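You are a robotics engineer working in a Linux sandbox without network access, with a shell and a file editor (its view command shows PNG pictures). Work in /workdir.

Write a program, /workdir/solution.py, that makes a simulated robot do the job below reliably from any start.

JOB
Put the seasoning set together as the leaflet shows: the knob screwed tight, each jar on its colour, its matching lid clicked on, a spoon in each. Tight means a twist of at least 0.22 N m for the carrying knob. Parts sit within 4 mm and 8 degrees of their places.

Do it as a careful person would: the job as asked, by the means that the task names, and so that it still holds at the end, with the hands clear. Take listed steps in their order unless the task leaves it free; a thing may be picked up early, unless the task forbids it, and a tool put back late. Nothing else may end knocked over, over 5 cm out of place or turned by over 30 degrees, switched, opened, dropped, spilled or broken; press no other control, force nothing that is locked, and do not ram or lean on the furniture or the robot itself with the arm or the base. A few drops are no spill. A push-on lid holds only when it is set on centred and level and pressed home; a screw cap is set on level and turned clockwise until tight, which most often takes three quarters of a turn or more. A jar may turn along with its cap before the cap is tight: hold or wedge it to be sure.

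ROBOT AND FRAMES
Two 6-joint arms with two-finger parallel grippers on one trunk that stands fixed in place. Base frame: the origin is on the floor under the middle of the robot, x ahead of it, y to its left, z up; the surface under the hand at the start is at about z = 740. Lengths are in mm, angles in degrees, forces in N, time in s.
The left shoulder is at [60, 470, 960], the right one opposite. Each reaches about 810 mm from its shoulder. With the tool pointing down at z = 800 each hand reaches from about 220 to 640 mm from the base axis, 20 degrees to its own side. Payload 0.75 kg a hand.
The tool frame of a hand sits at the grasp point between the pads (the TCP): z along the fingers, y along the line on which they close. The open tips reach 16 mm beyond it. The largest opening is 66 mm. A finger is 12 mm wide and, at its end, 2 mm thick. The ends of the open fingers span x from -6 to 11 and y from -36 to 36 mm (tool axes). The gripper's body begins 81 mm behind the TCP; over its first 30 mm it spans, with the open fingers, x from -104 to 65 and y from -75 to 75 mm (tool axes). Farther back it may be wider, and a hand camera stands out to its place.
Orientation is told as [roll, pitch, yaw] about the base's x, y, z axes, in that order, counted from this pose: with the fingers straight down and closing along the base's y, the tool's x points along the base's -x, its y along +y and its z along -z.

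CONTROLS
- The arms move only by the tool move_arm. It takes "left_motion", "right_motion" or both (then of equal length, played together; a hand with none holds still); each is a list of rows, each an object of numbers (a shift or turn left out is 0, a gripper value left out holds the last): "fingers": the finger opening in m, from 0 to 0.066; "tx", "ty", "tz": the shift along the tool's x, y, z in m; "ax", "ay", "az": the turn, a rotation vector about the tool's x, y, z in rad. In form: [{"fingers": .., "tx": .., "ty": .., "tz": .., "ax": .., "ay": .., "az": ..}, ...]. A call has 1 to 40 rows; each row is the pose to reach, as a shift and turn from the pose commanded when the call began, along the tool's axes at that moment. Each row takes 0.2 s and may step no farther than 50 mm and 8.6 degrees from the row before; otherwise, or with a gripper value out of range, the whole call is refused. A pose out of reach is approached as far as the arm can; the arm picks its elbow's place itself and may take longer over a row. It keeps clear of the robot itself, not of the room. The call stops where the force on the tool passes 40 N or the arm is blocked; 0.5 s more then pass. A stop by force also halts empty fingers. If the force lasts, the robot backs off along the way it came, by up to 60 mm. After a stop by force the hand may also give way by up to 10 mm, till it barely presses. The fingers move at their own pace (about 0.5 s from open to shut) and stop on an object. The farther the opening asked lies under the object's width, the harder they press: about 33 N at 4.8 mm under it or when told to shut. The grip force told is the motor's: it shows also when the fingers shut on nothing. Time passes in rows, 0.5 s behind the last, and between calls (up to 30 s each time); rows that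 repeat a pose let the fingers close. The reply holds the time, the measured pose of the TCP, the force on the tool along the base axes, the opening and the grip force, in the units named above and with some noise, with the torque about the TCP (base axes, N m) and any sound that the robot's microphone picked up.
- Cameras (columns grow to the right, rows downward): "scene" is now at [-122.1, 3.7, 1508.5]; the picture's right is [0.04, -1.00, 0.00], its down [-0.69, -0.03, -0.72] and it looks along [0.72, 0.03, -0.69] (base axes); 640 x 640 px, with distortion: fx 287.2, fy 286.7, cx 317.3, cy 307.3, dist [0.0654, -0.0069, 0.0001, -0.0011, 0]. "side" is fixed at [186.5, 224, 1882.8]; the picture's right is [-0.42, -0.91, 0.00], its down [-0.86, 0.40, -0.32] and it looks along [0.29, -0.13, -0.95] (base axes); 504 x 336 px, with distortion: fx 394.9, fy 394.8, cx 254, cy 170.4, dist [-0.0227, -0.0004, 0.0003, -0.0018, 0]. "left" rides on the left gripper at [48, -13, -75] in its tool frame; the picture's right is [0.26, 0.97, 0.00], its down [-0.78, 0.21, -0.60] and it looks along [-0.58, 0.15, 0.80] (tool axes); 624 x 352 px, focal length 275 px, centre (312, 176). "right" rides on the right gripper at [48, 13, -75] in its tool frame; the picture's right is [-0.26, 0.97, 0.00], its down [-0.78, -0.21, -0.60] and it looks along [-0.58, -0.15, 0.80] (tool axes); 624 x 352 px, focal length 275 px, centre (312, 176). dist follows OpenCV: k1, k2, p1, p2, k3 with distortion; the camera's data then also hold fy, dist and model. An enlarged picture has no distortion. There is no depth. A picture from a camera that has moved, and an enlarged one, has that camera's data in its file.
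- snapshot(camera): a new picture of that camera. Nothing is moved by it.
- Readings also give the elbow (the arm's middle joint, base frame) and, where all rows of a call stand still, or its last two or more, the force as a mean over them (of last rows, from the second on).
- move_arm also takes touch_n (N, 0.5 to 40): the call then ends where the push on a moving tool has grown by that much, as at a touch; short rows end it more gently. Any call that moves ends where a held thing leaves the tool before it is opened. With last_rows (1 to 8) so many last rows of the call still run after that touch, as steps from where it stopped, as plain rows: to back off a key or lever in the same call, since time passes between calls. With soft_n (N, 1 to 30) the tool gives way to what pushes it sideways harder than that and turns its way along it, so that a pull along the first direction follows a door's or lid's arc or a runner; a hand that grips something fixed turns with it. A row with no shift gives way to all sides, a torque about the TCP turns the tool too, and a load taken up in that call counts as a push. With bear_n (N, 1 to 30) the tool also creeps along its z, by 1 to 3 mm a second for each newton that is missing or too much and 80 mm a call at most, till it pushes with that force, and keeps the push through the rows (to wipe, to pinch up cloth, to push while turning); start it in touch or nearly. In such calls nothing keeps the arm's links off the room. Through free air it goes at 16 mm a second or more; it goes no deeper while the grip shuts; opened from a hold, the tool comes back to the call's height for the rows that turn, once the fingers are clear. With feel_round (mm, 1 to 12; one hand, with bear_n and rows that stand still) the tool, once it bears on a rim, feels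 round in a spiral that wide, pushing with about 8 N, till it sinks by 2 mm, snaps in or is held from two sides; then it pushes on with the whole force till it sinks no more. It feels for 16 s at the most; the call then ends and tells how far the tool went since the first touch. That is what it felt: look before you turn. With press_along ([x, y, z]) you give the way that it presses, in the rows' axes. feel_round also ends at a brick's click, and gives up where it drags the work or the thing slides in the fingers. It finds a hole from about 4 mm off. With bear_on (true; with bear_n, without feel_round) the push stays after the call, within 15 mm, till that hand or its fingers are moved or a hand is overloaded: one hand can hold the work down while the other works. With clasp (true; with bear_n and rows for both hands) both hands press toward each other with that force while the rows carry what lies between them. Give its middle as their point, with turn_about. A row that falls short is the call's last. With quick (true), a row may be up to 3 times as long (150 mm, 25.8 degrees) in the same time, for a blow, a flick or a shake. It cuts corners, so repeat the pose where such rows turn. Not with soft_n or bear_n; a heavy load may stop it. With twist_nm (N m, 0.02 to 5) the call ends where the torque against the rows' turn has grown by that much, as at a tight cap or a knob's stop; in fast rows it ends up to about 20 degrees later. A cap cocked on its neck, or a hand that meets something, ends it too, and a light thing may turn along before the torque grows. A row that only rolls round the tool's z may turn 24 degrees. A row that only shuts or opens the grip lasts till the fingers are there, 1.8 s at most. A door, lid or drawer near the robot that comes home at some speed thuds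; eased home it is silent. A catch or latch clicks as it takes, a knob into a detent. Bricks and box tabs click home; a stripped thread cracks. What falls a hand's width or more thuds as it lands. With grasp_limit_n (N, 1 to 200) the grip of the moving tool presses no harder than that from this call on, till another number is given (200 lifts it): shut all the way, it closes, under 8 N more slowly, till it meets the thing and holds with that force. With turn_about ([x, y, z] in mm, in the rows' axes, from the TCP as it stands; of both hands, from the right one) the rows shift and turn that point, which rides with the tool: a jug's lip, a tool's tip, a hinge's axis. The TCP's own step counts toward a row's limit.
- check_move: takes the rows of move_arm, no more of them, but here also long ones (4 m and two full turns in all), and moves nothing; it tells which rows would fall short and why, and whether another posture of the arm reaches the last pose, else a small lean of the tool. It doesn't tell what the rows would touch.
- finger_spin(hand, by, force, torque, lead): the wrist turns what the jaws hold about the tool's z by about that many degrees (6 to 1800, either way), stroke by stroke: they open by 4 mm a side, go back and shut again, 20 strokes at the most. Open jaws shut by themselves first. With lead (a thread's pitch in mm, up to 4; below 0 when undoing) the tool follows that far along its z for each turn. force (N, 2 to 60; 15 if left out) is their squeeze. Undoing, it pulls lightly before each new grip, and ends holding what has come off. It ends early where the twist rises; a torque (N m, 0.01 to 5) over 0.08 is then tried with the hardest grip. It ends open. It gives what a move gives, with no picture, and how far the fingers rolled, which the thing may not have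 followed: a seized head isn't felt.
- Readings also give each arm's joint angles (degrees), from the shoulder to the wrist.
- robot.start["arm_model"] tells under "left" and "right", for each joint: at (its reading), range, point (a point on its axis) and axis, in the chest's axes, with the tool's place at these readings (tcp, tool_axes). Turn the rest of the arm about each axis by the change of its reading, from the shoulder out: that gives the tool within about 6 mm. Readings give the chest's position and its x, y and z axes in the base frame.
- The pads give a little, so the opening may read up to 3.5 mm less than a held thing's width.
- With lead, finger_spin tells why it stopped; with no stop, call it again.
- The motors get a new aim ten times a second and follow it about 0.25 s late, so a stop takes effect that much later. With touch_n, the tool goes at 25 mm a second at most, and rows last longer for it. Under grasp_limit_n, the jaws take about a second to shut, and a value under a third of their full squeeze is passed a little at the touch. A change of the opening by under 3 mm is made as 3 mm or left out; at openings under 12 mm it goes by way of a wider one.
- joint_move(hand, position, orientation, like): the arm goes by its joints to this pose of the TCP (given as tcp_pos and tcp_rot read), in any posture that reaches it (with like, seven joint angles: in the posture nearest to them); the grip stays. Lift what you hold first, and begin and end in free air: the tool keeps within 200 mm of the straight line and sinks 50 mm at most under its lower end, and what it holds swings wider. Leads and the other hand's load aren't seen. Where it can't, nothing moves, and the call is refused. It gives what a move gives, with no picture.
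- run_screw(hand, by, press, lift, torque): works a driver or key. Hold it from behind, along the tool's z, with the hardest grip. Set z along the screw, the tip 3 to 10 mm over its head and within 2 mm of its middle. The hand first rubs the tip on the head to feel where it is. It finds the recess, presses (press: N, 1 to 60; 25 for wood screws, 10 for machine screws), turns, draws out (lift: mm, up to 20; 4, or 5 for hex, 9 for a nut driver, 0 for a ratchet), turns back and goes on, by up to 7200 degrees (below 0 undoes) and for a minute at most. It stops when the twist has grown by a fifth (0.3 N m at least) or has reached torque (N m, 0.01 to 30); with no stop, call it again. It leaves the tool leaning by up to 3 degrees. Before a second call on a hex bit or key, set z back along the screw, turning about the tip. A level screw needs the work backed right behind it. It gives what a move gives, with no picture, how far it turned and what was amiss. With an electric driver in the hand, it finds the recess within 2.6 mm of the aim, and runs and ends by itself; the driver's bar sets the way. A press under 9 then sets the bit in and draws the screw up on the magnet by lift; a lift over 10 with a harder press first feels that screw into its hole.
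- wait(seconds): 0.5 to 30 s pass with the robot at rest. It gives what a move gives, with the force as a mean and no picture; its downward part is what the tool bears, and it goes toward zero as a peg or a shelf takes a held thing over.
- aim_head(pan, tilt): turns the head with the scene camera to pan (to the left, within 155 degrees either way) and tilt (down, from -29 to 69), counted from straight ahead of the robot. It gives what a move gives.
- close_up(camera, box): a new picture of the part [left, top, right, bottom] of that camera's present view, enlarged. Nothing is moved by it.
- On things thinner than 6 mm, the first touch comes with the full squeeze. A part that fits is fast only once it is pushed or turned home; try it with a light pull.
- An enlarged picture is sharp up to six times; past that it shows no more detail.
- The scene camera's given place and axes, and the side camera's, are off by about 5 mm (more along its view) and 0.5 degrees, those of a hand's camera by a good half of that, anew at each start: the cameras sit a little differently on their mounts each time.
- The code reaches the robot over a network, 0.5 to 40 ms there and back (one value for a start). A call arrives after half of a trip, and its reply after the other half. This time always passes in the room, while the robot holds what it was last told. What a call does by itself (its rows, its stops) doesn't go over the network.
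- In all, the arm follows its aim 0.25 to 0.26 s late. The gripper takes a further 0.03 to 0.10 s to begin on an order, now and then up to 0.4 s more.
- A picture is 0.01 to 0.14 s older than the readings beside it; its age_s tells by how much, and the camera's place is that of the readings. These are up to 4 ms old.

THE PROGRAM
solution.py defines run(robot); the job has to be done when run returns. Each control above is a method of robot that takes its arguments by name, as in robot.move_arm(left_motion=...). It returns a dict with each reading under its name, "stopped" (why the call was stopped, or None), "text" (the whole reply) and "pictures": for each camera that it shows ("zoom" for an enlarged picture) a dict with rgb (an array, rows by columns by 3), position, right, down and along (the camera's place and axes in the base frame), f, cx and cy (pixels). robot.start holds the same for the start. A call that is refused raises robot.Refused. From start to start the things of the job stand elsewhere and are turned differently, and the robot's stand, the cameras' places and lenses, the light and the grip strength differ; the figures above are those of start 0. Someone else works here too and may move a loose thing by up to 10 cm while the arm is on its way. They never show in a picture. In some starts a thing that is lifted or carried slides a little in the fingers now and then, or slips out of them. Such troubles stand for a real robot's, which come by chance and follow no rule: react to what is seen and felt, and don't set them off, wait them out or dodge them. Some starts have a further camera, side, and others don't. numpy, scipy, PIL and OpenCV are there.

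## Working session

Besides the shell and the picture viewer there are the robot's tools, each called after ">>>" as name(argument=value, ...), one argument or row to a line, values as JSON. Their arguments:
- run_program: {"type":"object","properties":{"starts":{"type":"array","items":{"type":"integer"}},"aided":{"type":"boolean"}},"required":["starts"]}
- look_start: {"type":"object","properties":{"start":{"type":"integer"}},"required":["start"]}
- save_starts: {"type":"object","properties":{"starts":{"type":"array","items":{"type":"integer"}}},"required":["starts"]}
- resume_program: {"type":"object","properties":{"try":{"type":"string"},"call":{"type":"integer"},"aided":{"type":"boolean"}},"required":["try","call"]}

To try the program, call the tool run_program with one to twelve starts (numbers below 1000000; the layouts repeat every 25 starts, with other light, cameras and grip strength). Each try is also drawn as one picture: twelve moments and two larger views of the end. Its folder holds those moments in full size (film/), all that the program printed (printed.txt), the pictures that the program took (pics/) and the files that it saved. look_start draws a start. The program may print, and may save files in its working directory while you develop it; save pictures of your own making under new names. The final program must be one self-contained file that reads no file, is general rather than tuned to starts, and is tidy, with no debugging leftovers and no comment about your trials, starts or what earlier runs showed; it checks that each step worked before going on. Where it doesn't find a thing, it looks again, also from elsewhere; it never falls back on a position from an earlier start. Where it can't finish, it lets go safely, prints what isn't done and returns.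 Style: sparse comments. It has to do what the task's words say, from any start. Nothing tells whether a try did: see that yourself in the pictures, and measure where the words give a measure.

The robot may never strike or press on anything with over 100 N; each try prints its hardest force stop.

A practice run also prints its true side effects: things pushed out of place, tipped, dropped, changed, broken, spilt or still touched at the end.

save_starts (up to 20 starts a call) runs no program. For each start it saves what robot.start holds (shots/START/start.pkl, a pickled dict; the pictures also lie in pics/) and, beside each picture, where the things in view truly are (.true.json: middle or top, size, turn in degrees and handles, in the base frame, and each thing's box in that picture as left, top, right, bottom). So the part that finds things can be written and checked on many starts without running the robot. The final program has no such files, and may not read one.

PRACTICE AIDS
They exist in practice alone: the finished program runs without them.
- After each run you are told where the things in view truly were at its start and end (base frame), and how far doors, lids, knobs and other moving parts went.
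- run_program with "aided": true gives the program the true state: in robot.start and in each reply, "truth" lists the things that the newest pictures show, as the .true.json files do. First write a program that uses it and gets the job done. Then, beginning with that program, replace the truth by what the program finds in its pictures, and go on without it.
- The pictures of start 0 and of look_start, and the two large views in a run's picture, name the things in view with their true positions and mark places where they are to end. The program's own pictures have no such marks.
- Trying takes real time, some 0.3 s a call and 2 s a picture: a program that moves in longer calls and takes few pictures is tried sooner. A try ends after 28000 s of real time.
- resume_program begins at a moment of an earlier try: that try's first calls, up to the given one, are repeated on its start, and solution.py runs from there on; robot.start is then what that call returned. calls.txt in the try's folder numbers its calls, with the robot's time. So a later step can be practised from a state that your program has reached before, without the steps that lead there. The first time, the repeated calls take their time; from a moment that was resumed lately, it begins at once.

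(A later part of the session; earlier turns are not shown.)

```bash
cd /workdir && cat src/30_vision.py src/35_search.py
```

```text
# ---------------------------------------------------------------- pictures and model fitting

# Hue against the table, its half width, and the least strength.
HUES = {'red': (-2, 18, 0.2), 'yellow': (84, 14, 0.33), 'green': (142, 16, 0.17), 'blue': (-124, 18, 0.24),
        'wood': (57, 13, 0.1)}


def ramp(x, zero, one):
    return np.clip((x - zero) / (one - zero), 0, 1)


def blur(image, sigma):
    return cv2.GaussianBlur(image.astype(np.float32), (0, 0), sigma)


def sample(image, uv):
    count = np.size(uv) // 2
    rows = np.resize(np.asarray(uv, np.float32), (count // 1024 + 1, 1024, 2))
    out = cv2.remap(image, rows, None, cv2.INTER_LINEAR, borderMode=cv2.BORDER_CONSTANT)
    return out.reshape((-1,) + image.shape[2:])[:count].reshape(np.shape(uv)[:-1] + image.shape[2:])


def camera_pose(picture):
    axes = np.array([picture[k] for k in ('right', 'down', 'along')], float).T
    return pose(picture['position'], Rotation.from_matrix(axes).as_matrix())


def crop(uv, size, zoom):
    """The box, shaped like the picture and inside it, that holds these pixels."""
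    size = np.array(size)
    lo, hi = np.clip(uv.min(0), 0, size), np.clip(uv.max(0), 0, size)
    span = np.round(size * np.clip(((hi - lo) / size).max(), 1 / zoom, 1))
    corner = np.clip((lo + hi - span) // 2, 0, size - span)
    return [int(v) for v in np.r_[corner, corner + span]]


def mosaic(tiles, f=1200.0):
    """Joins enlarged parts of one camera's view into one picture."""
    corners = np.array([[(np.array(c) - (t['cx'], t['cy'])) * f / t['f'] for c in ((0, 0), t['rgb'].shape[1::-1])]
                        for t in tiles])
    lo = corners[:, 0].min(0)
    width, height = (corners[:, 1].max(0) - lo).astype(int)
    rgb = np.zeros((height, width, 3), np.uint8)
    for tile, corner in zip(tiles, corners[:, 0]):
        scale = f / tile['f']
        cv2.warpAffine(np.asarray(tile['rgb']), np.c_[np.eye(2) * scale, corner - lo + (scale - 1) / 2],
                       (width, height), rgb, cv2.INTER_LINEAR, cv2.BORDER_TRANSPARENT)
    return {'rgb': rgb, 'f': f, 'cx': -lo[0], 'cy': -lo[1]}


class View:
    """A picture, its camera's frame, and the gripper frames that may stand in the way."""

    def __init__(self, picture, camera, blockers=()):
        self.picture, self.rgb, self.camera, self.blockers = picture, np.asarray(picture['rgb']), camera, list(blockers)
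        self.f, self.centre = float(picture['f']), np.array([picture['cx'], picture['cy']], float) - 0.5
        self.size = np.array(self.rgb.shape[1::-1])

    def project(self, points):
        P = apply(inv(self.camera.world), points)
        return P[..., :2] / np.maximum(P[..., 2:], 1.0) * self.f + self.centre

    def inside(self, uv, margin=3):
        return np.all((uv >= margin) & (uv <= self.size - 1 - margin), axis=-1)

    def on_level(self, uv, z):
        T = self.camera.world
        xy = (np.asarray(uv, float) - self.centre) / self.f
        ray = xy @ T[:3, :2].T + T[:3, 2]
        return T[:3, 3] + ray * ((z - T[2, 3]) / np.minimum(ray[..., 2:], -1e-3))

    def scale(self, point):
        return self.f / norm(point - self.camera.pos)

    def tensor(self):
        """Colour structure tensor of the picture's relative contrast."""
        image = blur(self.rgb, 0.9)
        level = blur(image.mean(2), 3.0) + 35
        gx, gy = (cv2.Scharr(image, -1, 1 - k, k) / (32 * level[..., None]) for k in (0, 1))
        return np.dstack([(gx * gx).sum(2), (gx * gy).sum(2), (gy * gy).sum(2)])

    def colours(self):
        """How surely each pixel shows each colour, judged against the table near it."""
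        logs = np.log(blur(self.rgb, 0.8) + 6)
        tone = np.dstack([logs[..., 0] - logs[..., 1], logs[..., 1] - logs[..., 2], logs.mean(2)])
        size = tuple(self.size)
        small = cv2.resize(tone, (160, 160 * size[1] // size[0]), interpolation=cv2.INTER_NEAREST)
        grid = np.stack(np.meshgrid(*map(np.arange, small.shape[1::-1])), -1) * size[0] / 160
        points = self.on_level(grid, TABLE)
        clear = self.visible(points.reshape(-1, 3), ()).reshape(grid.shape[:2])
        likely = clear & np.all(np.abs(points[..., :2] - (500, 30)) < (300, 570), -1)
        tones = np.vstack([small[likely], tone[size[1] // 4, size[0] // 2]]) / (1, 1, 8)
        table = tones[::7][np.argmax(cKDTree(tones).query_ball_point(tones[::7], 0.04, return_length=True))] * (1, 1, 8)
        for spread, reach in ((0.06, 8), (0.045, 4), (0.04, 3)):
            weight = (np.exp(-0.5 * norm((small - table) / (spread, spread, 0.3)) ** 2) * likely)[..., None]
            table = (blur(small * weight, reach) + 0.02 * table) / (blur(weight, reach)[..., None] + 0.02)
        a, b, light = np.moveaxis(tone - cv2.resize(table.astype(np.float32), size), -1, 0)
        hue, vivid = np.arctan2(b, a) / DEG, np.hypot(a, b)
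        maps = {name: ramp(np.abs(wrap(hue - middle)), width + 8, width) * ramp(vivid, least, least + 0.15)
                for name, (middle, width, least) in HUES.items()}
        maps['painted'] = sum(maps[name] for name in COLOURS)
        maps['wood'] = maps['wood'] * (1 - maps['yellow'])
        maps['black'] = ramp(light, -0.55, -0.9) * ramp(vivid, 0.45, 0.3)
        maps['white'] = ramp(b, -0.02, -0.06) * ramp(vivid, 0.25, 0.18) * ramp(light, -0.7, -0.45)
        maps['table'] = ramp(vivid, 0.075, 0.045) * ramp(light, -1.0, -0.75)
        maps['clear'] = cv2.resize(cv2.erode(clear.astype(np.float32), np.ones((3, 3))), size) * (self.rgb.max(2) > 0)
        return {name: (image * maps['clear']).astype(np.float32) for name, image in maps.items()}

    def visible(self, points, bodies, gap=0.35, glass=True):
        """Which points are in the picture and not behind one of the bodies or a gripper."""
        eye = self.camera.pos
        seen = self.inside(self.project(points), -40) & ((points - eye) @ self.camera.axis > 20)
        length, ray = norm(eye - points), unit(eye - points)
        for body in list(bodies) + self.blockers:
            shape, back = body.shape.opaque if glass else body.shape, inv(body.world)
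            start, way = apply(back, points), ray @ back[:3, :3].T
            with np.errstate(divide='ignore', invalid='ignore'):
                a, b = (shape.lo - 6 - start) / way, (shape.hi + 6 - start) / way
            near = np.maximum(np.fmin(a, b).max(1), 0.5)
            far = np.minimum(np.fmax(a, b).min(1), length - 25)
            i = np.flatnonzero(seen & (far > near))
            if len(i):
                steps = near[i, None] + (far - near)[i, None] * np.linspace(0, 1, 36) ** 1.5
                depth = shape.distance(start[i, None] + way[i, None] * steps[..., None]).min(1)
                seen[i] = depth > (1.0 if body in self.blockers else -gap)
        return seen


def across(tensor, normal):
    """Squared contrast across edges with this normal, less what runs the wrong way."""
    nx, ny = normal[..., 0], normal[..., 1]
    a = tensor[..., 0] * nx * nx + 2 * tensor[..., 1] * nx * ny + tensor[..., 2] * ny * ny
    return np.maximum(3 * a - 2 * (tensor[..., 0] + tensor[..., 2]), 0)


def trust(contrast2):
    return contrast2 / (contrast2 + 0.028 ** 2)


class Outline:
    """The edges of one body that one view should show."""

    def __init__(self, view, body, others=(), spacing=4.0):
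        self.view, self.body = view, body
        T = body.world
        step = spacing / view.scale(apply(T, body.shape.middle))
        points, tangents = body.shape.edges(apply(inv(T), view.camera.pos), max(step, 0.7))
        seen = view.visible(apply(T, points), {body, *others} - set(view.blockers))
        self.points, self.tangents = points[seen], tangents[seen]
        self.place()

    def place(self):
        T = self.body.world
        self.xyz = apply(T, self.points)
        self.uv = self.view.project(self.xyz)
        along = unit(self.view.project(apply(T, self.points + 0.1 * self.tangents)) - self.uv)
        self.normal = along[:, ::-1] * (1, -1)

    def find_edges(self, reach, keep=4):
        """For each point, the offsets and strengths of the best edges along its normal."""
        offsets = np.arange(-np.ceil(reach) - 1, np.ceil(reach) + 1.1, 0.5)
        uv = self.uv[:, None] + self.normal[:, None] * offsets[:, None]
        c = across(sample(self.view.tensor, uv), self.normal[:, None]) * self.view.inside(uv, 1)
        g = np.sqrt(c)
        left, mid, right = g[:, :-4], g[:, 2:-2], g[:, 4:]
        peak = (mid >= g[:, 1:-3]) & (mid > g[:, 3:-1]) & (left > 0) & (right > 0)
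        strength = np.where(peak, trust(c[:, 2:-2]), 0)
        fine = np.clip((right - left) / np.maximum(2 * (2 * mid - left - right), 1e-9), -0.5, 0.5)
        best = np.argsort(-strength, 1)[:, :keep]
        return np.take_along_axis(offsets[2:-2] + fine, best, 1), np.take_along_axis(strength, best, 1)

    def support(self, within=1.3):
        """The share of the outline that lies on an edge in the picture."""
        self.place()
        shown = self.view.inside(self.uv)
        if shown.sum() < 6:
            return 0.0
        offset, strength = self.find_edges(3)
        return float((np.minimum(2 * strength, 1) * (np.abs(offset) < within)).max(1)[shown].mean())

    def slope(self, frame):
        """Pixels that each point moves along its normal per twist of the frame."""
        sign = (frame in self.body.chain()) - (frame in self.view.camera.chain())
        C, T = self.view.camera.world, frame.world
        P = apply(inv(C), self.xyz)
        pull = np.c_[self.normal, -(self.normal * P[:, :2]).sum(1) / P[:, 2]] * (self.view.f / P[:, 2:])
        pull = pull @ C[:3, :3].T @ T[:3, :3]
        return sign * np.c_[pull, np.cross(apply(inv(T), self.xyz), pull)]


def support(outlines):
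    counts = [o.view.inside(o.uv).sum() for o in outlines]
    return np.average([o.support() for o in outlines], weights=counts) if sum(counts) else 0.0


def best_shift(outlines, radius):
    """The shift in the picture, within the radius, that lays these outlines best on its edges."""
    view = outlines[0].view
    uv, normal = np.vstack([o.uv for o in outlines]), np.vstack([o.normal for o in outlines])
    cell = max(1.0, radius / 24)
    n = int(np.ceil(radius / cell))
    sector = np.round(np.arctan2(normal[:, 1], normal[:, 0]) / (np.pi / 8)).astype(int) % 8
    grid = np.stack(np.meshgrid(np.arange(-n, n + 1), np.arange(-n, n + 1)), -1).reshape(-1, 2) * cell
    score = np.zeros(len(grid))
    lo = np.clip(uv.min(0) - 1.4 * radius - 12, 0, view.size - 2).astype(int)
    hi = np.clip(uv.max(0) + 1.4 * radius + 12, lo + 2, view.size).astype(int)
    tensor = view.tensor[lo[1]:hi[1], lo[0]:hi[0]]
    for k in np.unique(sector):
        edge = trust(across(tensor, np.array([np.cos(k * np.pi / 8), np.sin(k * np.pi / 8)], np.float32)))
        edge = blur(edge, 0.8 * cell + 0.4) - 0.7 * blur(edge, 3 * cell + 3)
        score += sample(edge, uv[sector == k, None] - lo + grid).sum(0)
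    score *= 1 - 0.3 * (norm(grid) / radius) ** 2
    return grid[np.argmax(np.where(norm(grid) <= radius, score, 0))]


def freedom(shift, turn):
    """Twists of one standard deviation along and about a frame's own axes."""
    return np.diag(np.r_[np.broadcast_to(shift, 3), np.broadcast_to(turn, 3) * DEG])


def fit(groups, free, others=()):
    """Moves the free frames until the bodies' edges lie on those in the pictures.

    groups: (view, bodies, search radius in mm); free: frame -> its likely twists as columns.
    Returns the outlines and each frame's remaining covariance.
    """
    frames = list(free)
    start = {f: f.T.copy() for f in frames}
    ends = np.cumsum([0] + [free[f].shape[1] for f in frames])
    spans = {f: slice(a, b) for f, a, b in zip(frames, ends, ends[1:])}
    u, hessian = np.zeros(ends[-1]), np.eye(ends[-1])
    others = {*others, *(b for _, bodies, _ in groups for b in bodies)}

    def trace():
        sets = [[Outline(view, b, others) for b in bodies] for view, bodies, _ in groups]
        return [[o for o in outlines if len(o.points)] for outlines in sets]

    def slopes(outline):
        return np.hstack([outline.slope(f) @ free[f] for f in frames])

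    def solve(J, target, weight):
        H = J.T @ (J * weight[:, None]) + np.eye(len(u))
        return np.linalg.solve(H, J.T @ (weight * target) - u), H

    def advance(step):
        u[:] += step
        for f in frames:
            f.T = start[f] @ from_twist(free[f] @ u[spans[f]])

    rough = []
    for (view, bodies, radius), outlines in zip(groups, trace()):
        if radius and outlines:
            shift = best_shift(outlines, max(3.0, radius * view.scale(outlines[0].xyz.mean(0))))
            rough += [(slopes(o), o.normal @ shift) for o in outlines]
    if rough:
        J, target = np.vstack([r[0] for r in rough]), np.concatenate([r[1] for r in rough])
        advance(solve(J, target, np.full(len(J), 0.003))[0])
    outlines = []
    for retrace, widths in ((1, (7, 5, 4)), (0, (4, 3, 2.2)), (1, (2.2, 1.6, 1.2)), (0, (1.2, 1.0, 1.0))):
        if retrace:
            outlines = sum(trace(), [])
        if not outlines:
            break
        for o in outlines:
            o.place()
        J = np.vstack([slopes(o) for o in outlines])
        offset, strength = (np.vstack(a) for a in zip(*[o.find_edges(2.5 * widths[0]) for o in outlines]))
        step = np.zeros(len(u))
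        for width in np.repeat(widths, 3):
            w = strength * np.exp(-0.5 * ((offset - (J @ step)[:, None]) / width) ** 2)
            total = w.sum(1) + 1e-9
            step, hessian = solve(J, (w * offset).sum(1) / total, total / (total + 0.3) / (2 * width ** 2))
        advance(step)
    spread = np.linalg.inv(hessian)
    return outlines, {f: free[f] @ spread[spans[f], spans[f]] @ free[f].T for f in frames}


# ---------------------------------------------------------------- finding things

AREA = np.array([[170.0, -590.0], [790.0, 610.0]])
FOUND = 0.44


def shown(views, colour, points, others=(), alike=()):
    """The share of the points that show the colour, of those not behind the others nor before what is alike."""
    found = seen = 0
    for view in views:
        uv, sight = view.project(points), 1
        if others:
            sight = view.visible(points, others, -1.0) & view.visible(view.on_level(uv, TABLE), alike, -1.5)
        found = found + (sample(view.colours[colour], uv) * sight).sum(-1)
        seen = seen + (sample(view.colours['clear'], uv) * sight).sum(-1)
    return found / (seen + 0.15 * points.shape[-2])


def likeness(views, thing, T, others=()):
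    """How much more the thing's colours show on it than round it, were it at T."""
    total = 0
    for colour, shape in thing.looks.items():
        core, halo = (apply(T, points) for points in shape.core_and_halo())
        alike = [o for o in others if colour in o.looks or colour in COLOURS and o.kind == 'stand']
        total = total + shown(views, colour, core, others, alike) - 0.7 * shown(views, colour, halo, others, alike)
    return total / len(thing.looks)


def overlap(thing, others):
    """How deep the thing reaches into any of the others."""
    points = apply(thing.world, thing.shape.cloud(max(thing.shape.radius / 8, 2.0)))
    return -min([0.0] + [o.shape.distance(apply(inv(o.world), points)).min() for o in others
                         if norm(o.middle - thing.middle) < o.shape.radius + thing.shape.radius])


def refine(views, thing, others, shift=8.0):
    """Fits a resting thing to the views; tells how well its edges and colours then agree with them."""
    views = [v for v in views if sample(v.colours['clear'], v.project(apply(thing.world, thing.shape.cloud(15.0)))).any()]
    outlines, _ = fit([(v, [thing], shift) for v in views], {thing: thing.resting(shift)}, others)
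    return float(np.sqrt(support(outlines) * max(likeness(views, thing, thing.world, others), 0)))


def search(views, thing, others, area=AREA):
    """Looks for the thing all over the area; leaves it at the best match and tells how good that is."""
    step = max(3.0, thing.shape.radius / 14)
    spots = np.stack(np.meshgrid(*(np.arange(a, b, step) for a, b in area.T), [TABLE]), -1).reshape(-1, 3)
    for board in others:
        if board.kind in ('peg board', 'stand', 'guard') and thing.kind not in PERIODS:
            hi = board.shape.boxes[0][1]
            spots[np.all(np.abs(apply(inv(board.world), spots)[:, :2]) < hi[:2], 1), 2] = board.pos[2] + hi[2]
    colour, shape = next(iter(thing.looks.items()))
    core = shape.core_and_halo()[0]
    poses, scores, passed = [], [], {}
    for stance in thing.stances():
        stance = shifted(stance, -apply(stance, shape.middle) * (1, 1, 0))
        tilt = round(stance[2, 2], 2)
        if tilt not in passed:
            probes = apply(stance, core[:8]) + spots[:, None]
            passed[tilt] = spots[np.max([shown([v], colour, probes) for v in views], 0) > 0.2]
        poses.append(shifted(stance, passed[tilt]))
        scores.append(likeness(views, thing, poses[-1]))
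    poses, scores = np.concatenate(poses), np.concatenate(scores)
    marks = apply(poses, thing.shape.middle + np.outer((-0.3, 0.3), UP) * thing.shape.hi[2]).reshape(-1, 6)
    rough = []
    while len(rough) < 40 and scores.max(initial=0) > 0.1:
        i = np.argmax(scores)
        scores[norm(marks - marks[i]) < 4 * step] = 0
        thing.T = poses[i]
        if overlap(thing, others) < 4 + step / 2:
            rough.append((likeness(views, thing, thing.T, others), thing.T))
    best = 0.0, thing.T
    rough.sort(key=lambda r: -r[0])
    for score, thing.T in rough[:5]:
        if score > 0.7 * rough[0][0]:
            score = refine(views, thing, others, 1.5 * step)
            if score > best[0] and overlap(thing, others) < 5:
                best = score, thing.T
    score, thing.T = best
    return score
```

```bash
cd /workdir && cat src/40_arm.py src/50_room.py
```

```text
# ---------------------------------------------------------------- the arms

UPPER_ARM, FOREARM, HAND, ELBOW_BEND = 305.9, 300.0, 199.7, 11.31
LOWEST, HIGHEST = np.array([[-100, -98, 28, -125, 15, -168], [100, 64, 165, 125, 121, 168]], float)
SAG = np.array([0, 0.118, 0.086, 0.6, 0.38, 0])           # degrees per N m of the arm's own weight
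GIVE = np.array([0, 0.27, 0.25, 2.0, 1.0, 0])             # degrees per N m of a load
FRICTION = np.array([0.13, 0.65, 0.33, 0.1, 0.15, 0.18])  # degrees by which a joint trails its aim
TOOL_DOWN = np.diag([-1.0, 1.0, -1.0])
WIDE = 66.0


class Mishap(Exception):
    """A step that did not work and may be tried again."""


def eased(count):
    """Fractions of a way that start and end gently, about `count` at full pace."""
    steps = np.ones(int(np.ceil(max(count - 1, 0))) + 2)
    steps[[0, -1]] = 0.6, 0.4
    return np.cumsum(steps) / steps.sum()


def gripper_points(width):
    return np.vstack([PALM.cloud(10.0)] + [FINGERS[s].cloud(6.0) + (0, s * width / 2, 0) for s in FINGERS])


class Arm:
    """One arm. Its joints q are the true ones: the readings plus calibrated offsets."""

    def __init__(self, robot, side):
        self.robot, self.side, self.sign = robot, side, 1 if side == 'left' else -1
        self.shoulder = np.array([60, 470 * self.sign, 960.0])
        self.offset, self.bias, self.way, self.load = np.zeros(6), np.zeros(6), np.zeros(6), 0.0
        self.tool, self.held, self.parked = Frame(pose()), None, False
        self.fingers = {s: Frame(pose(), self.tool, FINGERS[s]) for s in FINGERS}
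        self.body = [Frame(pose(), self.tool, PALM), *self.fingers.values()]
        self.read(robot.start)
        self.mount = inv(self.tool.T) @ camera_pose(robot.start['pictures'][side])
        self.camera = Frame(self.mount.copy(), self.tool)
        self.resume()

    def links(self, q):
        """The tool's pose, the joints' axes, the wrist and the elbow."""
        A = rot(2, q[..., 0])
        B = A @ rot(1, q[..., 1] + q[..., 2])
        C = B @ rot(2, q[..., 3])
        R = C @ rot(1, q[..., 4]) @ rot(2, q[..., 5])
        elbow = self.shoulder + (A @ rot(1, q[..., 1] + ELBOW_BEND))[..., 2] * UPPER_ARM
        wrist = elbow + B[..., 2] * FOREARM
        axes = A[..., 2], A[..., 1], A[..., 1], B[..., 2], C[..., 1], R[..., 2]
        return pose(wrist + R[..., 2] * HAND, R), axes, wrist, elbow

    def radial(self, points):
        return norm((points - self.shoulder)[..., :2])

    def fk(self, q):
        return self.links(q)[0]

    def ik(self, T, stretch=605.5):
        R = T[..., :3, :3]
        w = T[..., :3, 3] - R[..., 2] * HAND - self.shoulder
        d = np.clip(norm(w), np.abs(w[..., 2]) + 20, stretch)
        bend = np.arccos(np.clip((d * d - UPPER_ARM ** 2 - FOREARM ** 2) / (2 * UPPER_ARM * FOREARM), -1, 1))
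        lean = np.arccos(w[..., 2] / d) - np.arctan2(FOREARM * np.sin(bend), UPPER_ARM + FOREARM * np.cos(bend))
        M = (rot(2, heading(w)) @ rot(1, (lean + bend) / DEG)).swapaxes(-1, -2) @ R
        return np.stack([heading(w), lean / DEG - ELBOW_BEND, bend / DEG + ELBOW_BEND, heading(M[..., 2]),
                         np.arccos(np.clip(M[..., 2, 2], -1, 1)) / DEG,
                         np.arctan2(M[..., 2, 1], -M[..., 2, 0]) / DEG], -1)

    def reaches(self, T):
        q = self.ik(T)
        return np.all((q > LOWEST) & (q < HIGHEST), -1)

    def droop(self, q):
        T, axes, wrist, elbow = self.links(q)
        pivots = self.shoulder, self.shoulder, elbow, wrist, wrist, wrist

        def torques(point):
            return np.array([np.cross(UP, point - pivot) @ axis for pivot, axis in zip(pivots, axes)]) * 9.81e-3

        own = 0.9 * (torques(elbow) + torques(wrist)) * (0, 1, 1, 0, 0, 0) + 0.8 * torques(apply(T, (-8, 0, -100)))
        return SAG * own + GIVE * self.load * torques(T[:3, 3])

    def read(self, reply):
        roll, pitch, yaw = reply[self.side + '_tcp_rot']
        self.locate(pose(reply[self.side + '_tcp_pos'], rot(2, yaw) @ rot(1, pitch) @ rot(0, roll) @ TOOL_DOWN))
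        self.width = reply[self.side + '_gripper_width']
        for s, finger in self.fingers.items():
            finger.T = pose((0, s * self.width / 2, 0))
        return reply

    def locate(self, reading):
        self.q = self.ik(reading, 605.9) + self.offset
        self.tool.T = self.fk(self.q)

    def adjust(self, offset):
        change, self.offset = offset - self.offset, offset
        self.q, self.goal, self.wish = self.q + change, self.goal + change, self.wish + change
        self.tool.T = self.fk(self.q)

    def aim_for(self, q):
        return self.fk(q - self.offset - self.droop(q) + FRICTION * self.way + self.bias)

    def resume(self):
        """Takes up from where the arm stands, after a call that left its command unknown."""
        self.goal, self.wish, self.synced = self.q, self.q + self.bias, False
        self.aim = self.aim_for(self.q)

    def sync(self):
        """Makes the robot's commanded pose known again by an absolute move."""
        aim = self.aim_for(self.goal)
        turn = Rotation.from_matrix(aim[:3, :3] @ TOOL_DOWN).as_euler('xyz', degrees=True)
        like = np.insert(self.goal * [-self.sign, 1, 1, -self.sign, 1, -self.sign], 2, 0)
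        try:
            self.read(self.robot.joint_move(hand=self.side, position=aim[:3, 3].tolist(), orientation=turn.tolist(),
                                            like=like.tolist()))
            self.aim, self.synced = aim, True
        except self.robot.Refused:
            pass

    def send(self, aims, width=None, **options):
        rows = []
        for aim in aims:
            twist = to_twist(inv(self.aim) @ aim) * [1e-3, 1e-3, 1e-3, 1, 1, 1]
            rows.append(dict(zip(('tx', 'ty', 'tz', 'ax', 'ay', 'az'), twist.tolist())))
            if width is not None:
                rows[-1]['fingers'] = float(np.clip(width, 0, WIDE)) / 1000
        reply = self.read(self.robot.move_arm(**{self.side + '_motion': rows}, **options))
        self.aim, self.parked = aims[-1], False
        if reply['stopped']:
            self.resume()
        return reply

    def follow(self, path, width=None):
        """Runs through joint positions, aiming so as to make up for sag and friction."""
        aims = [self.aim]
        for q in path:
            change = q + self.bias - self.wish
            self.way = np.where(np.abs(change) > 0.015, np.sign(change), self.way)
            self.goal, self.wish, last = q, q + self.bias, aims[-1]
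            step = to_twist(inv(last) @ self.aim_for(q))
            parts = int(max(norm(step[:3]) / 48, norm(step[3:]) / DEG / 8.3)) + 1
            aims += [last @ from_twist(step * (k + 1) / parts) for k in range(parts)]
        aims = aims[1:]
        while aims:
            count = next((k for k, aim in enumerate(aims[:40]) if norm(to_twist(inv(self.aim) @ aim)[3:]) > 2.7), 40)
            stopped = self.send(aims[:count], width)['stopped']
            if stopped or norm(self.tool.pos - self.aim[:3, 3]) > 28:
                self.resume()
                raise Mishap(f'the {self.side} arm did not get through: {stopped or "it fell short"}')
            aims = aims[count:]

    def straight(self, start, end, pace=30.0):
        step = to_twist(inv(start) @ end)
        count = max(norm(step[:3]) / pace, norm(step[3:]) / DEG / (pace / 5))
        return [self.ik(start @ from_twist(step * s), 601) for s in eased(count)]

    def swing(self, start, end):
        a, b = self.ik(start, 601), self.ik(end, 601)
        poses = self.fk(np.linspace(a, b, 13))
        steps = np.array([to_twist(inv(p) @ r) for p, r in zip(poses, poses[1:])])
        count = 12 * max(norm(steps[:, :3]).max() / 42, norm(steps[:, 3:]).max() / DEG / 7.5, abs(b[2] - a[2]) / 100)
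        return [a + (b - a) * s for s in eased(count * (1 + 3 * self.load))]

    def move(self, T, pace=30.0, width=None):
        self.follow(self.straight(self.fk(self.goal), T, pace), width)

    def miss(self, point=(0, 0, 10)):
        return apply(self.tool.T, point) - apply(self.fk(self.goal), point)

    def trim(self, point=(0, 0, 10), gain=0.7):
        """Lets waist, shoulder and wrist make up, in the next move, for what the point now misses."""
        joints = [0, 1, 4]
        nudged = apply(self.fk(self.goal + np.eye(6)[joints]), point) - apply(self.fk(self.goal), point)
        change = np.linalg.solve(nudged @ nudged.T + 0.3 * np.eye(3), nudged @ -self.miss(point))
        self.bias[joints] += np.clip(gain * change, -1.5, 1.5)

    def rest(self):
        """Stops pressing: aims at where the tool is."""
        self.goal, self.wish, self.way = self.q, self.q + self.bias, np.zeros(6)
        self.follow([self.goal])

    def grip(self, width):
        self.send([self.aim], width)
        for _ in range(3):
            before = self.width
            if abs(before - width) < 2.5:
                break
            self.send([self.aim])
            if abs(self.width - before) < 0.4:
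                break

    def view(self, points=None, zoom=2.5):
        """A picture from the hand camera, enlarged round the points if any are given."""
        if points is None:
            picture = self.robot.snapshot(camera=self.side)['pictures'][self.side]
        else:
            P = apply(inv(self.camera.world), points)
            box = crop(P[:, :2] / np.maximum(P[:, 2:], 20) * 275 + (312, 176), (624, 352), zoom)
            picture = self.robot.close_up(camera=self.side, box=box)['pictures']['zoom']
        self.locate(camera_pose(picture) @ inv(self.mount))
        return View(picture, self.camera, [*self.fingers.values(), *self.other.body])

    def view_from(self, T, picture=None):
        """A view that stays where it is, with the tool at T; blank if no picture is given."""
        tool = Frame(T.copy())
        picture = picture or {'rgb': np.zeros((352, 624, 3)), 'f': 275, 'cx': 312, 'cy': 176}
        return View(picture, Frame(self.camera.T, tool), [Frame(f.T, tool, f.shape) for f in self.fingers.values()])

    def still(self):
        picture = self.view().picture
        return self.view_from(self.tool.T, picture)

    def outline(self, T, width, held=True):
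        """Points on the gripper, the forearm and what is held, for these tool poses."""
        parts = [gripper_points(width)]
        if held and self.held:
            parts.append(apply(self.held.T, self.held.shape.cloud(7.0)))
        _, _, wrist, elbow = self.links(self.ik(T))
        line = wrist[..., None, :] + (elbow - wrist)[..., None, :] * np.linspace(0, 1, 16)[:, None]
        forearm = [line + (x, y, -40) for x, y in ((25, 25), (-25, 25), (25, -25), (-25, -25), (0, 0))]
        return np.concatenate([apply(T, np.vstack(parts))] + forearm, -2)


# ---------------------------------------------------------------- room to move in

CELL, CORNER, CELLS = 2.0, np.array([60.0, -800.0]), (440, 800)
MARGINS = np.array([0, 2, 4, 8, 12, 18, 26])
GRID = np.dstack([CORNER + CELL * np.indices(CELLS).transpose(1, 2, 0), np.full(CELLS, TABLE)])
TRUNK = Frame(pose(), None, Shape().box((-200, -600, 700), (140, 600, 912)))
SURROUNDINGS = (200 * ((GRID[..., 0] > 820) | (np.abs(GRID[..., 1]) > 720)) + 175 * (GRID[..., 0] < 144)).astype(np.float32)


def cells(points):
    index = ((points[..., :2] - CORNER) / CELL + 0.5).astype(int)
    return np.clip(index[..., 0], 0, CELLS[0] - 1), np.clip(index[..., 1], 0, CELLS[1] - 1)


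def grown(image, radius):
    size = 2 * int(round(radius)) + 1
    return cv2.dilate(image, cv2.getStructuringElement(cv2.MORPH_ELLIPSE, (size, size)))


def stamped(points):
    heights = np.zeros(CELLS, np.float32)
    np.maximum.at(heights, cells(points), (points[:, 2] - TABLE).astype(np.float32))
    return heights


def carve(views, things):
    """The table's extent, and the greatest heights that unknown things on it can have."""
    points = GRID[::2, ::2]
    bare, votes = np.zeros(points.shape[:2], np.uint8), np.zeros(points.shape[:2])
    for view in views:
        uv = view.project(points)
        table = sample(view.colours['table'], uv) > 0.5
        odd = (sample(view.colours['clear'], uv) > 0.9) & ~table
        odd[odd] = view.visible(points[odd], things, -5.0, glass=False)
        bare, votes = bare | table, votes + odd - table
    bare, odd = (cv2.morphologyEx(np.uint8(m), cv2.MORPH_OPEN, np.ones((n, n))) for m, n in ((bare, 9), (votes > 0, 5)))
    _, labels, stats, _ = cv2.connectedComponentsWithStats(bare)
    large = np.isin(labels, np.flatnonzero(stats[1:, cv2.CC_STAT_AREA] > 0.15 * stats[1:, cv2.CC_STAT_AREA].max()) + 1)
    surface = cv2.fillConvexPoly(np.zeros_like(bare), cv2.convexHull(np.argwhere(large)[:, ::-1].astype(np.int32)), 1)
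    odd = (odd & cv2.erode(surface, np.ones((7, 7)))) > 0
    levels = np.arange(10, 251, 10)
    columns = points[odd][:, None] + levels[:, None] * UP
    empty = np.any([sample(view.colours['table'], view.project(columns)) > 0.8 for view in views], 0)
    heights = np.zeros(odd.shape, np.float32)
    heights[odd] = np.where(empty.any(1), levels[empty.argmax(1)], levels[-1])
    heights = cv2.morphologyEx(heights, cv2.MORPH_CLOSE, np.ones((5, 5)))
    return np.kron(surface, np.ones((2, 2), np.uint8)), np.maximum(np.kron(heights, np.ones((2, 2), np.float32)), SURROUNDINGS)


class Relief:
    """Heights above the table, grown by each of the margins. All below them counts as solid."""

    def __init__(self, heights):
        self.heights, layers = heights, []
        for margin, step in zip(MARGINS, np.diff(MARGINS, prepend=0)):
            heights = grown(heights, step / CELL)
            layers.append(np.where(heights > 0, heights + 0.8 * margin, 1.0) + TABLE)
        self.layers = np.stack(layers, -1).astype(np.float32)

    def open(self, points):
        """Whether the points keep well away from everything, the table included."""
        return (self.clearance(points) >= 18) & (points[..., 2].min(-1) > TABLE + 17)

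    def clearance(self, points):
        """The largest margin that each set of points keeps; below zero for a collision."""
        kept = (points[..., 2:] > self.layers[cells(points)]).all(-2).sum(-1)
        return np.r_[-5, MARGINS][kept]
```

```bash
cd /workdir && cat src/60_eyes.py src/70_hands.py
```

```text
# ---------------------------------------------------------------- getting about and keeping track of things

TURNS = np.arange(0, 360, 7.5)


def strain(q, load=0.0):
    """How awkward a posture is. With the elbow nearly straight, friction reads as a large force."""
    return (q[..., 5] / 130) ** 2 + (q[..., 3] / 70) ** 2 + (np.maximum(58 + 50 * load - q[..., 2], 0) / 14) ** 2


class Eyes:
    """Knows where the things and the obstacles are, and moves the hands between them."""

    def __init__(self, robot):
        self.robot = robot
        self.arms = self.left, self.right = Arm(robot, 'left'), Arm(robot, 'right')
        self.left.other, self.right.other = self.right, self.left
        self.things, self.missing, self.head = [], [], None
        self.surface, self.clutter = np.zeros(CELLS, np.uint8), SURROUNDINGS

    def note(self, *a):
        pass

    def others(self, thing):
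        return [t for t in self.things if t is not thing]

    def holder(self, thing):
        return next((arm for arm in self.arms if arm.tool in thing.chain()), None)

    def heights(self, without=()):
        clouds = [apply(t.world, t.shape.cloud()) for t in self.things if not self.holder(t) and t not in without]
        return np.maximum(self.clutter, stamped(np.vstack(clouds + [np.zeros((1, 3))])))

    def relief(self, without=(), arm=None):
        heights = self.heights(without)
        if arm is not None and not arm.parked:
            heights = np.maximum(heights, grown(stamped(arm.outline(arm.tool.T, arm.width)), 8))
        return Relief(heights)

    def travel(self, arm, T, width=None):
        """Goes to a pose over everything in the way, no higher than needed."""
        relief, start = self.relief(arm=arm.other), arm.fk(arm.goal)
        for level in np.arange(min(start[2, 3], T[2, 3]), 1100, 15).tolist() + [1100]:
            a, b = (shifted(P, UP * max(level - P[2, 3], 0)) for P in (start, T))
            between = arm.fk(np.linspace(arm.ik(a, 601), arm.ik(b, 601), 2 * len(arm.swing(a, b))))
            if relief.open(arm.outline(between, max(arm.width, width or 0))).all():
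                break
        arm.bias = np.zeros(6)
        rise, fall = (arm.straight(p, r) if abs(p[2, 3] - r[2, 3]) > 1 else [] for p, r in ((start, a), (b, T)))
        if not arm.synced or width not in (None, arm.width) and rise:
            arm.follow(rise)
            rise = []
        if not arm.synced:
            arm.sync()
        arm.follow(rise + arm.swing(a, b) + fall, width)
        if norm(arm.miss()) > 11 + 20 * arm.load:
            arm.resume()
            raise Mishap(f'the {arm.side} arm did not arrive')

    def park(self, *arms):
        for arm in arms:
            if not arm.parked:
                self.travel(arm, pose((300, 560 * arm.sign, 1040), TOOL_DOWN), None if arm.held else WIDE)
                arm.parked = True

    def viewpoints(self, arm, point, distance, tilts, spins=(0,)):
        """Poses from which the hand camera sees the point clear of the fingers, and their costs."""
        spot = apply(arm.camera.T, distance * unit((0, -0.33, 1)))
        grid = np.array(list(itertools.product(TURNS[::2], tilts, spins)), float)
        R = rot(2, grid[:, 0]) @ rot(1, 180 - grid[:, 1]) @ rot(2, grid[:, 2])
        poses = pose(point - R @ spot, R)
        poses = poses[arm.reaches(poses)]
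        poses = poses[self.relief(arm=arm.other).open(arm.outline(poses, WIDE))]
        return poses, strain(arm.ik(poses))

    def overview(self):
        """The whole work area, joined from enlarged pictures of the head camera."""
        self.park(*self.arms)
        if self.head is None:
            self.robot.aim_head(pan=0, tilt=45)
            picture = self.robot.snapshot(camera='scene')['pictures']['scene']
            self.head = Frame(camera_pose(picture))
            view = View(picture, self.head)
            uv = view.project(list(itertools.product((185, 810), (-590, 620), (TABLE, TABLE + 110))))
            lo, hi, side = np.maximum(uv.min(0), 0), np.minimum(uv.max(0), view.size), round(view.f / 2)
            columns, rows = (np.linspace(a, b - side, int(np.ceil((b - a - 8) / (side - 8)))) for a, b in zip(lo, hi))
            self.tiles = [[int(x), int(y), int(x) + side, int(y) + side] for x in columns for y in rows]
        tiles = [self.robot.close_up(camera='scene', box=box)['pictures']['zoom'] for box in self.tiles]
        return View(mosaic(tiles), self.head, [TRUNK])

    def lose(self, thing):
        thing.attach(None)
        self.things.remove(thing)
        self.missing.append(thing)

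    def take_stock(self, view, needed=FOUND):
        """Searches the view for all that is missing."""
        absent = set()
        for thing in list(self.missing):
            last = thing.T
            if thing.name not in absent and search([view], thing, self.things) > needed:
                self.missing.remove(thing)
                self.things.append(thing)
                self.note('found ' + thing.name, view, [Outline(view, thing, self.things)], thing.middle.round())
            else:
                thing.T = last
                absent.add(thing.name)

    def survey(self):
        """Checks from the head that the loose things are where they were, and searches for those that are not."""
        view = self.overview()
        for thing in [t for t in self.things if t.parent is None]:
            points, last = apply(thing.T, thing.shape.cloud(6.0)), thing.T
            if view.visible(points, self.others(thing)).mean() > 0.75:
                if refine([view], thing, self.others(thing)) < FOUND - 0.05:
                    thing.T = last
                    if thing.kind not in ('stand', 'rack', 'peg board'):
                        self.lose(thing)
        self.take_stock(view)
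        return view

    def hunt(self, things, overview):
        """Searches with the hand cameras until one of the things turns up, first where the head cannot see."""
        near = (grown(self.surface, 15) > 0) & (grown(self.heights(), 0) < 30)
        spots = GRID[::10, ::10][near[::10, ::10]] + 12 * UP
        spots = spots[np.all((spots[:, :2] > AREA[0]) & (spots[:, :2] < AREA[1]), 1)]
        worth = np.where(overview.visible(spots, self.things, -8.0), 0.01, 1.0)
        for thing in things:
            worth += 0.3 * (norm(spots - thing.middle) < 110)
        close = norm(spots[:, None] - spots) < 90
        for _ in range(14):
            if any(thing in self.things for thing in things):
                return
            i = np.argmax((close @ worth) * (worth > 0.3 * worth.max()))
            arm = min(self.arms, key=lambda a: a.radial(spots[i]))
            self.park(arm.other)
            poses, cost = self.viewpoints(arm, spots[i], 260, (0, 15, 30, 45), (-60, 0, 60))
            poses, cost = poses[np.argsort(cost)[:70]], np.sort(cost)[:70]
            seen = [arm.view_from(T).visible(spots[close[i]], self.things, -4.0) for T in poses]
            if seen:
                best = np.argmax(np.dot(seen, worth[close[i]]) / (1 + 0.05 * cost))
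                self.travel(arm, poses[best], WIDE)
                self.take_stock(arm.still(), FOUND + 0.05)
                worth[np.flatnonzero(close[i])[seen[best]]] *= 0.01
            worth[close[i]] *= 0.5

    def locate(self, *things):
        """One of these things, searched for if need be."""
        if not any(thing in self.things for thing in things):
            self.hunt(things, self.survey())
        found = [thing for thing in things if thing in self.things]
        if not found:
            raise Mishap(f'the {things[0].name} is nowhere to be seen')
        return found

    def calibrate_camera(self, arm):
        """Finds where the camera sits on the hand from the look of the open fingers."""
        picture = self.robot.close_up(camera=arm.side, box=[170, 50, 454, 210])['pictures']['zoom']
        results = []
        for depth in (0, -3.5, 3.5, -7, 7):
            arm.camera.T = arm.mount @ pose((0, 0, depth))
            outlines, _ = fit([(View(picture, arm.camera), list(arm.fingers.values()), 6)],
                              {arm.camera: freedom((2.5, 2.5, 3.5), 0.2)})
            results.append((support(outlines), arm.camera.T))
        arm.camera.T = max(results, key=lambda r: r[0])[1]

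    def solve_offsets(self, sightings, overview):
        """Finds the joints' offsets from where the tools were seen to be, and shifts the scene to suit."""
        centre = flat(500, 0)
        prior = np.r_[np.tile((1, 1, 1, 3, 3, 3), 2), 10, 10, 1]

        def shift(x):
            return centre @ flat(*x[12:], 0) @ inv(centre)

        def misfit(x):
            rows = [x / prior]
            for arm, reading, view, whiten in sightings:
                tool = arm.fk(reading + (x[:6] if arm is self.left else x[6:12]))
                rows.append(whiten @ to_twist(inv(shift(x) @ view.camera.parent.T) @ tool))
            return np.concatenate(rows)

        x = least_squares(misfit, np.zeros(15), loss='soft_l1', f_scale=2).x
        self.misfit = x, misfit(x)
        for frame in self.things + [overview.camera] + [s[2].camera.parent for s in sightings]:
            frame.T = shift(x) @ frame.T
        self.left.adjust(x[:6])
        self.right.adjust(x[6:12])

    def calibrate_arms(self, stand, overview):
        """Looks at the things from several postures to learn the joints' offsets; returns the views."""
        sightings = []
        for arm in self.arms:
            self.park(arm.other)
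            marks = sorted((t for t in self.things if t.kind in ('lid', 'guard', 'rack')), key=lambda t: arm.radial(t.pos))
            poses, first = [], []
            for mark in [stand] + marks[:3 if arm is self.right else 2]:
                found, cost = self.viewpoints(arm, mark.pos + 25 * UP, 270, (0, 15, 30, 45), (-70, 0, 70))
                poses += list(found[np.argsort(cost)][np.sort(cost) < 3])
                first = first or len(poses)
            q, chosen = arm.ik(np.array(poses)) * (2, 1.5, 1.5, 1, 1, 0.7), [0]
            while len(chosen) < 7:
                chosen.append(np.argmax(norm(q[:first if len(chosen) < 4 else None, None] - q[chosen]).min(1)))
            for k, i in enumerate(chosen[:2] + sorted(chosen[2:], key=lambda i: q[i, 5] * np.sign(-q[chosen[1], 5]))):
                self.travel(arm, poses[i], WIDE)
                view = arm.still()
                tool, bodies = view.camera.parent, [stand] if k < 2 else self.things
                for radius in (50 if k < 2 else 20, 0):
                    outlines, spread = fit([(view, bodies, radius)], {tool: freedom(8, 3)}, self.things)
                self.note('calibrate', view, outlines)
                if support(outlines) > 0.5:
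                    whiten = np.linalg.inv(np.linalg.cholesky(2 * spread[tool] + freedom(0.8, 0.2) ** 2))
                    sightings.append((arm, arm.q - arm.offset, view, whiten))
                    self.solve_offsets(sightings, overview)
        views = [s[2] for s in sightings]
        fit([(view, self.things, 0) for view in views + [overview]],
            {self.head: freedom(4, 0.4), **{t: t.resting(3) for t in self.things}, **{v.camera.parent: freedom(2, 0.5) for v in views}})
        self.solve_offsets(sightings, overview)
        return views


# ---------------------------------------------------------------- picking and placing

TILTS = (0, 10, 20, 28, 36, 44, 50, -10, -20, -30, -42)
STEM_TILTS = (71, 86, 101, 116, 131, -71, -86, -101, -116, -131)
Goal = collections.namedtuple('Goal', 'poses costs hovers')
Plan = collections.namedtuple('Plan', 'cost arm grip grasp')


def grasps(grip, tilts):
    """Tool poses in a part's frame, by tilt from its axis and by turn about it."""
    height, depth, _ = GRIPS[grip]
    R = rot(2, TURNS) @ rot(1, 180 - np.asarray(tilts, float)[:, None])
    return pose(UP * height - R @ (0 if grip == 'knob' else 3, 0, 16 - depth), R)


def opening(grip, spare=24):
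    return min(GRIPS[grip][2] + spare * (0.55 if grip == 'stem' else 1), WIDE)


def crowding(clearance):
    return np.interp(clearance, (-5, 0, 2, 4, 8, 12, 18, 26), (np.inf, 40, 12, 5, 2, 0.8, 0.3, 0))


def corners(thing):
    return apply(thing.world, list(itertools.product(*zip(thing.shape.lo, thing.shape.hi))))


class Hands(Eyes):
    """What the two arms do with single things."""

    reserved = np.zeros(CELLS, bool)

    def rate(self, arm, poses, width, relief, via=(), load=0.0):
        """The cost of each pose: infinite if it, or one on the way to it, is out of reach or blocked."""
        cost = np.full(poses.shape[:-2], np.inf)
        able = np.all([arm.reaches(T) for T in (poses, *via)], 0)
        if able.any():
            cost[able] = crowding(relief.clearance(arm.outline(poses[able], width, False)))
            cost[able] += strain(arm.ik(poses[able]), load)
        return cost

    def rate_take(self, arm, thing, grip, G, relief):
        T = thing.world @ G
        cost = self.rate(arm, T, opening(grip), relief, [backed(T, 70), shifted(T, 30 * UP)], WEIGHTS.get(grip, 0))
        return cost + (np.arccos(np.clip(-T[..., 2, 2], -1, 1)) / DEG / 30) ** 2 + (T[..., 2, 1] / 0.25) ** 2

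    def rate_put(self, arm, goal, grip, G, relief):
        G = G[..., None, :, :]
        return goal.costs + self.rate(arm, goal.poses @ G, opening(grip, 14), relief, [goal.hovers @ G], WEIGHTS.get(grip, 0))

    def plan(self, thing, goal, arms, grips):
        """The best arm and grasp for bringing a thing to the goal, if there is any."""
        relief, best = self.relief([thing]), None
        for arm, (grip, tilts) in itertools.product(arms, grips.items()):
            G = grasps(grip, tilts)
            cost = self.rate_take(arm, thing, grip, G, relief)
            keep = np.isfinite(cost) & (cost.argsort(1).argsort(1) < max(2, 500 // len(goal.poses) if goal else 1))
            G, cost = G[keep], cost[keep]
            if len(G) and goal:
                cost += self.rate_put(arm, goal, grip, G, relief).min(1)
            if len(G) and cost.min() < (best.cost if best else np.inf):
                best = Plan(cost.min(), arm, grip, G[np.argmin(cost)])
        return best

    def choose(self, arm, goal):
        """Which of the goal's poses suits the thing as it is held."""
        cost = self.rate_put(arm, goal, arm.hold, inv(arm.held.T), self.relief())
        if not np.isfinite(cost.min()):
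            raise Mishap(f'there is no room to put the {arm.held.name} down')
        return np.argmin(cost)

    def room(self, without):
        """For each cell, the distance to the nearest obstacle or to the table's edge."""
        free = (self.heights(without) == 0) & ~self.reserved & (grown(1 - self.surface, 4) == 0)
        return cv2.distanceTransform(np.uint8(free), cv2.DIST_L2, 5) * CELL

    def free_places(self, thing, arm, user):
        """Places on the table where one arm can put the thing so that the user can take it well."""
        spots = GRID[::4, ::4].reshape(-1, 3)
        spare = self.room([thing])[cells(spots)] - (40 if thing.kind == 'spoon' else thing.shape.hi[0])
        cost = np.interp(spare, (8, 15, 25, 45), (np.inf, 6, 2.5, 0)) + 0.002 * norm(spots - thing.pos)
        cost += (np.maximum(user.radial(spots) - 490, 0) / 60) ** 2 + (np.maximum(300 - spots[:, 0], 0) / 40) ** 2
        cost += (np.maximum(arm.radial(spots) - 600, 0) / 50) ** 2 + (np.maximum(300 - user.radial(spots), 0) / 30) ** 2
        cost[(arm.radial(spots) > 700) | (norm(spots - thing.pos) < 30 * (thing.parent is None))] = np.inf
        stances = np.array(thing.stances()[1::2]) if thing.kind == 'spoon' else flat(0, 0, TURNS[::2], 0)
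        poses, costs = [], []
        for _ in range(6):
            i = np.argmin(cost)
            poses += list(shifted(stances, spots[i]))
            costs += [cost[i]] * len(stances)
            cost[norm(spots - spots[i]) < 45] = np.inf
        return Goal(np.array(poses), np.array(costs), shifted(np.array(poses), 25 * UP))

    def sight(self, arm, thing, shift):
        """Measures a thing on the table, and its neighbours, from where the hand is."""
        view, last = arm.view(), thing.T
        outlines, _ = fit([(view, [thing], 2 * shift)], {thing: thing.resting(shift)}, self.things)
        self.note('sight ' + thing.name, view, outlines, (thing.T - last)[:3, 3].round(1))
        if support(outlines) < 0.42:
            thing.T = last
            self.lose(thing)
            raise Mishap(f'the {thing.name} is not where it was')
        for other in self.others(thing) if shift > 5 else ():
            last = other.T
            if other.parent is None and norm(other.middle - thing.middle) < 70 + other.shape.radius:
                if refine([view], other, self.others(other), 5) < FOUND + 0.1:
                    other.T = last

    def play(self, arm, amount):
        """How the held thing may have moved between the fingers."""
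        thing = arm.held
        basis = freedom((amount, 0.25, amount), (0.3, amount, 0.3 + amount / 4))
        return thing.unturned(adjoint(inv(thing.T) @ pose((3, 0, 10))) @ basis)

    def holds(self, arm):
        return abs(arm.width - GRIPS[arm.hold][2] + 1.2) < (2.4 if arm.hold == 'stem' else 3.5)

    def check_hold(self, arm):
        """Makes sure that the thing is still in the fingers, and sees whether it has slid."""
        thing, before = arm.held, arm.held.T.copy()
        if not self.holds(arm):
            raise Mishap(f'the {thing.name} is not in the hand')
        view = arm.view()
        outlines, _ = fit([(view, [thing], 9)], {thing: self.play(arm, 4)}, self.things)
        slid = to_twist(inv(before) @ thing.T)
        self.note('hold ' + thing.name, view, outlines, slid)
        if norm(slid[:3]) < 3 and norm(slid[3:]) < 3 * DEG:
            thing.T = before
            fit([(view, [thing], 0)], {thing: self.play(arm, 0.8)}, self.things)

    def close_on(self, arm, thing, grip, G):
        """Goes the last stretch to the grasp and shuts the fingers."""
        arm.trim()
        T = thing.world @ G
        arm.move(T, 12)
        miss = (inv(arm.tool.T) @ T)[:3, 3]
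        arm.grip(0)
        arm.hold = grip
        self.note('gripped', None, None, thing.name, arm.width, miss.round(1))
        if not self.holds(arm):
            arm.grip(opening(grip))
            arm.move(backed(T, 30), 15)
            raise Mishap(f'the fingers missed the {thing.name}')
        return shifted(inv(G), miss * (1, 0, 1))

    def pick(self, thing, plan):
        """Looks at the thing and lifts it as planned. Does nothing more if the look shows the plan to be poor."""
        _, arm, grip, G = plan
        self.park(arm.other)
        relief, T = self.relief(), thing.world @ G
        before = self.rate_take(arm, thing, grip, G, self.relief([thing]))
        looks = [shifted(backed(T, back), UP * rise) for rise in (0, 25, 50, 80) for back in (70, 100, 130)]
        self.travel(arm, next((L for L in looks if relief.open(arm.outline(L, WIDE))), looks[-1]), WIDE)
        self.sight(arm, thing, 10)
        if self.rate_take(arm, thing, grip, G, self.relief([thing])) > before + 6:
            return False
        arm.move(backed(thing.world @ G, 35), width=opening(grip))
        if grip != 'stem':
            self.sight(arm, thing, 3)
        thing.T = self.close_on(arm, thing, grip, G)
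        thing.parent, arm.held, arm.load = arm.tool, thing, WEIGHTS.get(grip, 0)
        arm.move(shifted(arm.fk(arm.goal), 25 * UP), 15)
        self.check_hold(arm)
        return True

    def release(self, arm, parent=None):
        thing, arm.load = arm.held, 0
        arm.rest()
        thing.attach(parent)
        arm.held = None
        arm.grip(opening(arm.hold, 14))

    def set_down(self, arm, goal):
        thing, target = arm.held, goal.poses[self.choose(arm, goal)]
        self.travel(arm, shifted(target @ inv(thing.T), 22 * UP))
        self.check_hold(arm)
        arm.trim()
        arm.move(shifted(target @ inv(thing.T), -2 * UP), 8)
        self.release(arm)
        thing.T = shifted(target, (thing.pos - target[:3, 3]) * (1, 1, 0))
        arm.move(shifted(arm.fk(arm.goal), 25 * UP), 15)

    def grips(self, thing):
        return {'stem': STEM_TILTS, 'spoon': STEM_TILTS} if thing.kind == 'spoon' else {thing.kind: TILTS}

    def relocate(self, thing, user, depth=0):
        """Puts the thing where the user can take it more easily; clears a neighbour away if it cannot be taken."""
        for _ in range(3):
            goals = {arm: self.free_places(thing, arm, user) for arm in self.arms}
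            plans = [p for arm, goal in goals.items() if (p := self.plan(thing, goal, [arm], self.grips(thing)))]
            if not plans:
                break
            plan = min(plans, key=lambda p: p.cost)
            self.note('relocate', None, None, thing.name, plan.arm.side, plan.grip, round(plan.cost, 1))
            if self.pick(thing, plan):
                return self.set_down(plan.arm, goals[plan.arm])
        near = [t for t in self.others(thing) if t.parent is None and t.kind not in PERIODS and norm(t.middle - thing.middle) < 130]
        if depth or not near:
            raise Mishap(f'the {thing.name} cannot be taken where it is')
        other = min(near, key=lambda t: norm(t.middle - thing.middle) - t.shape.hi[2])
        self.relocate(other, min(self.arms, key=lambda a: a.radial(other.pos)), 1)

    def fetch(self, thing, goal, arms, grips, limit=14):
        """Gets the thing into one of these hands, held so that it can go to the goal."""
        for moves in range(6):
            if self.holder(thing):
                return self.holder(thing)
            self.locate(thing)
            plan = self.plan(thing, goal, arms, grips)
            self.note('fetch', None, None, thing.name, plan and (plan.arm.side, round(plan.cost, 1), plan.grasp[:3, 2].round(2)))
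            if plan and plan.cost < limit + 8 * moves:
                self.pick(thing, plan)
            else:
                self.relocate(thing, min(arms, key=lambda a: a.radial(thing.pos)))
        raise Mishap(f'no good way to take the {thing.name}')
```

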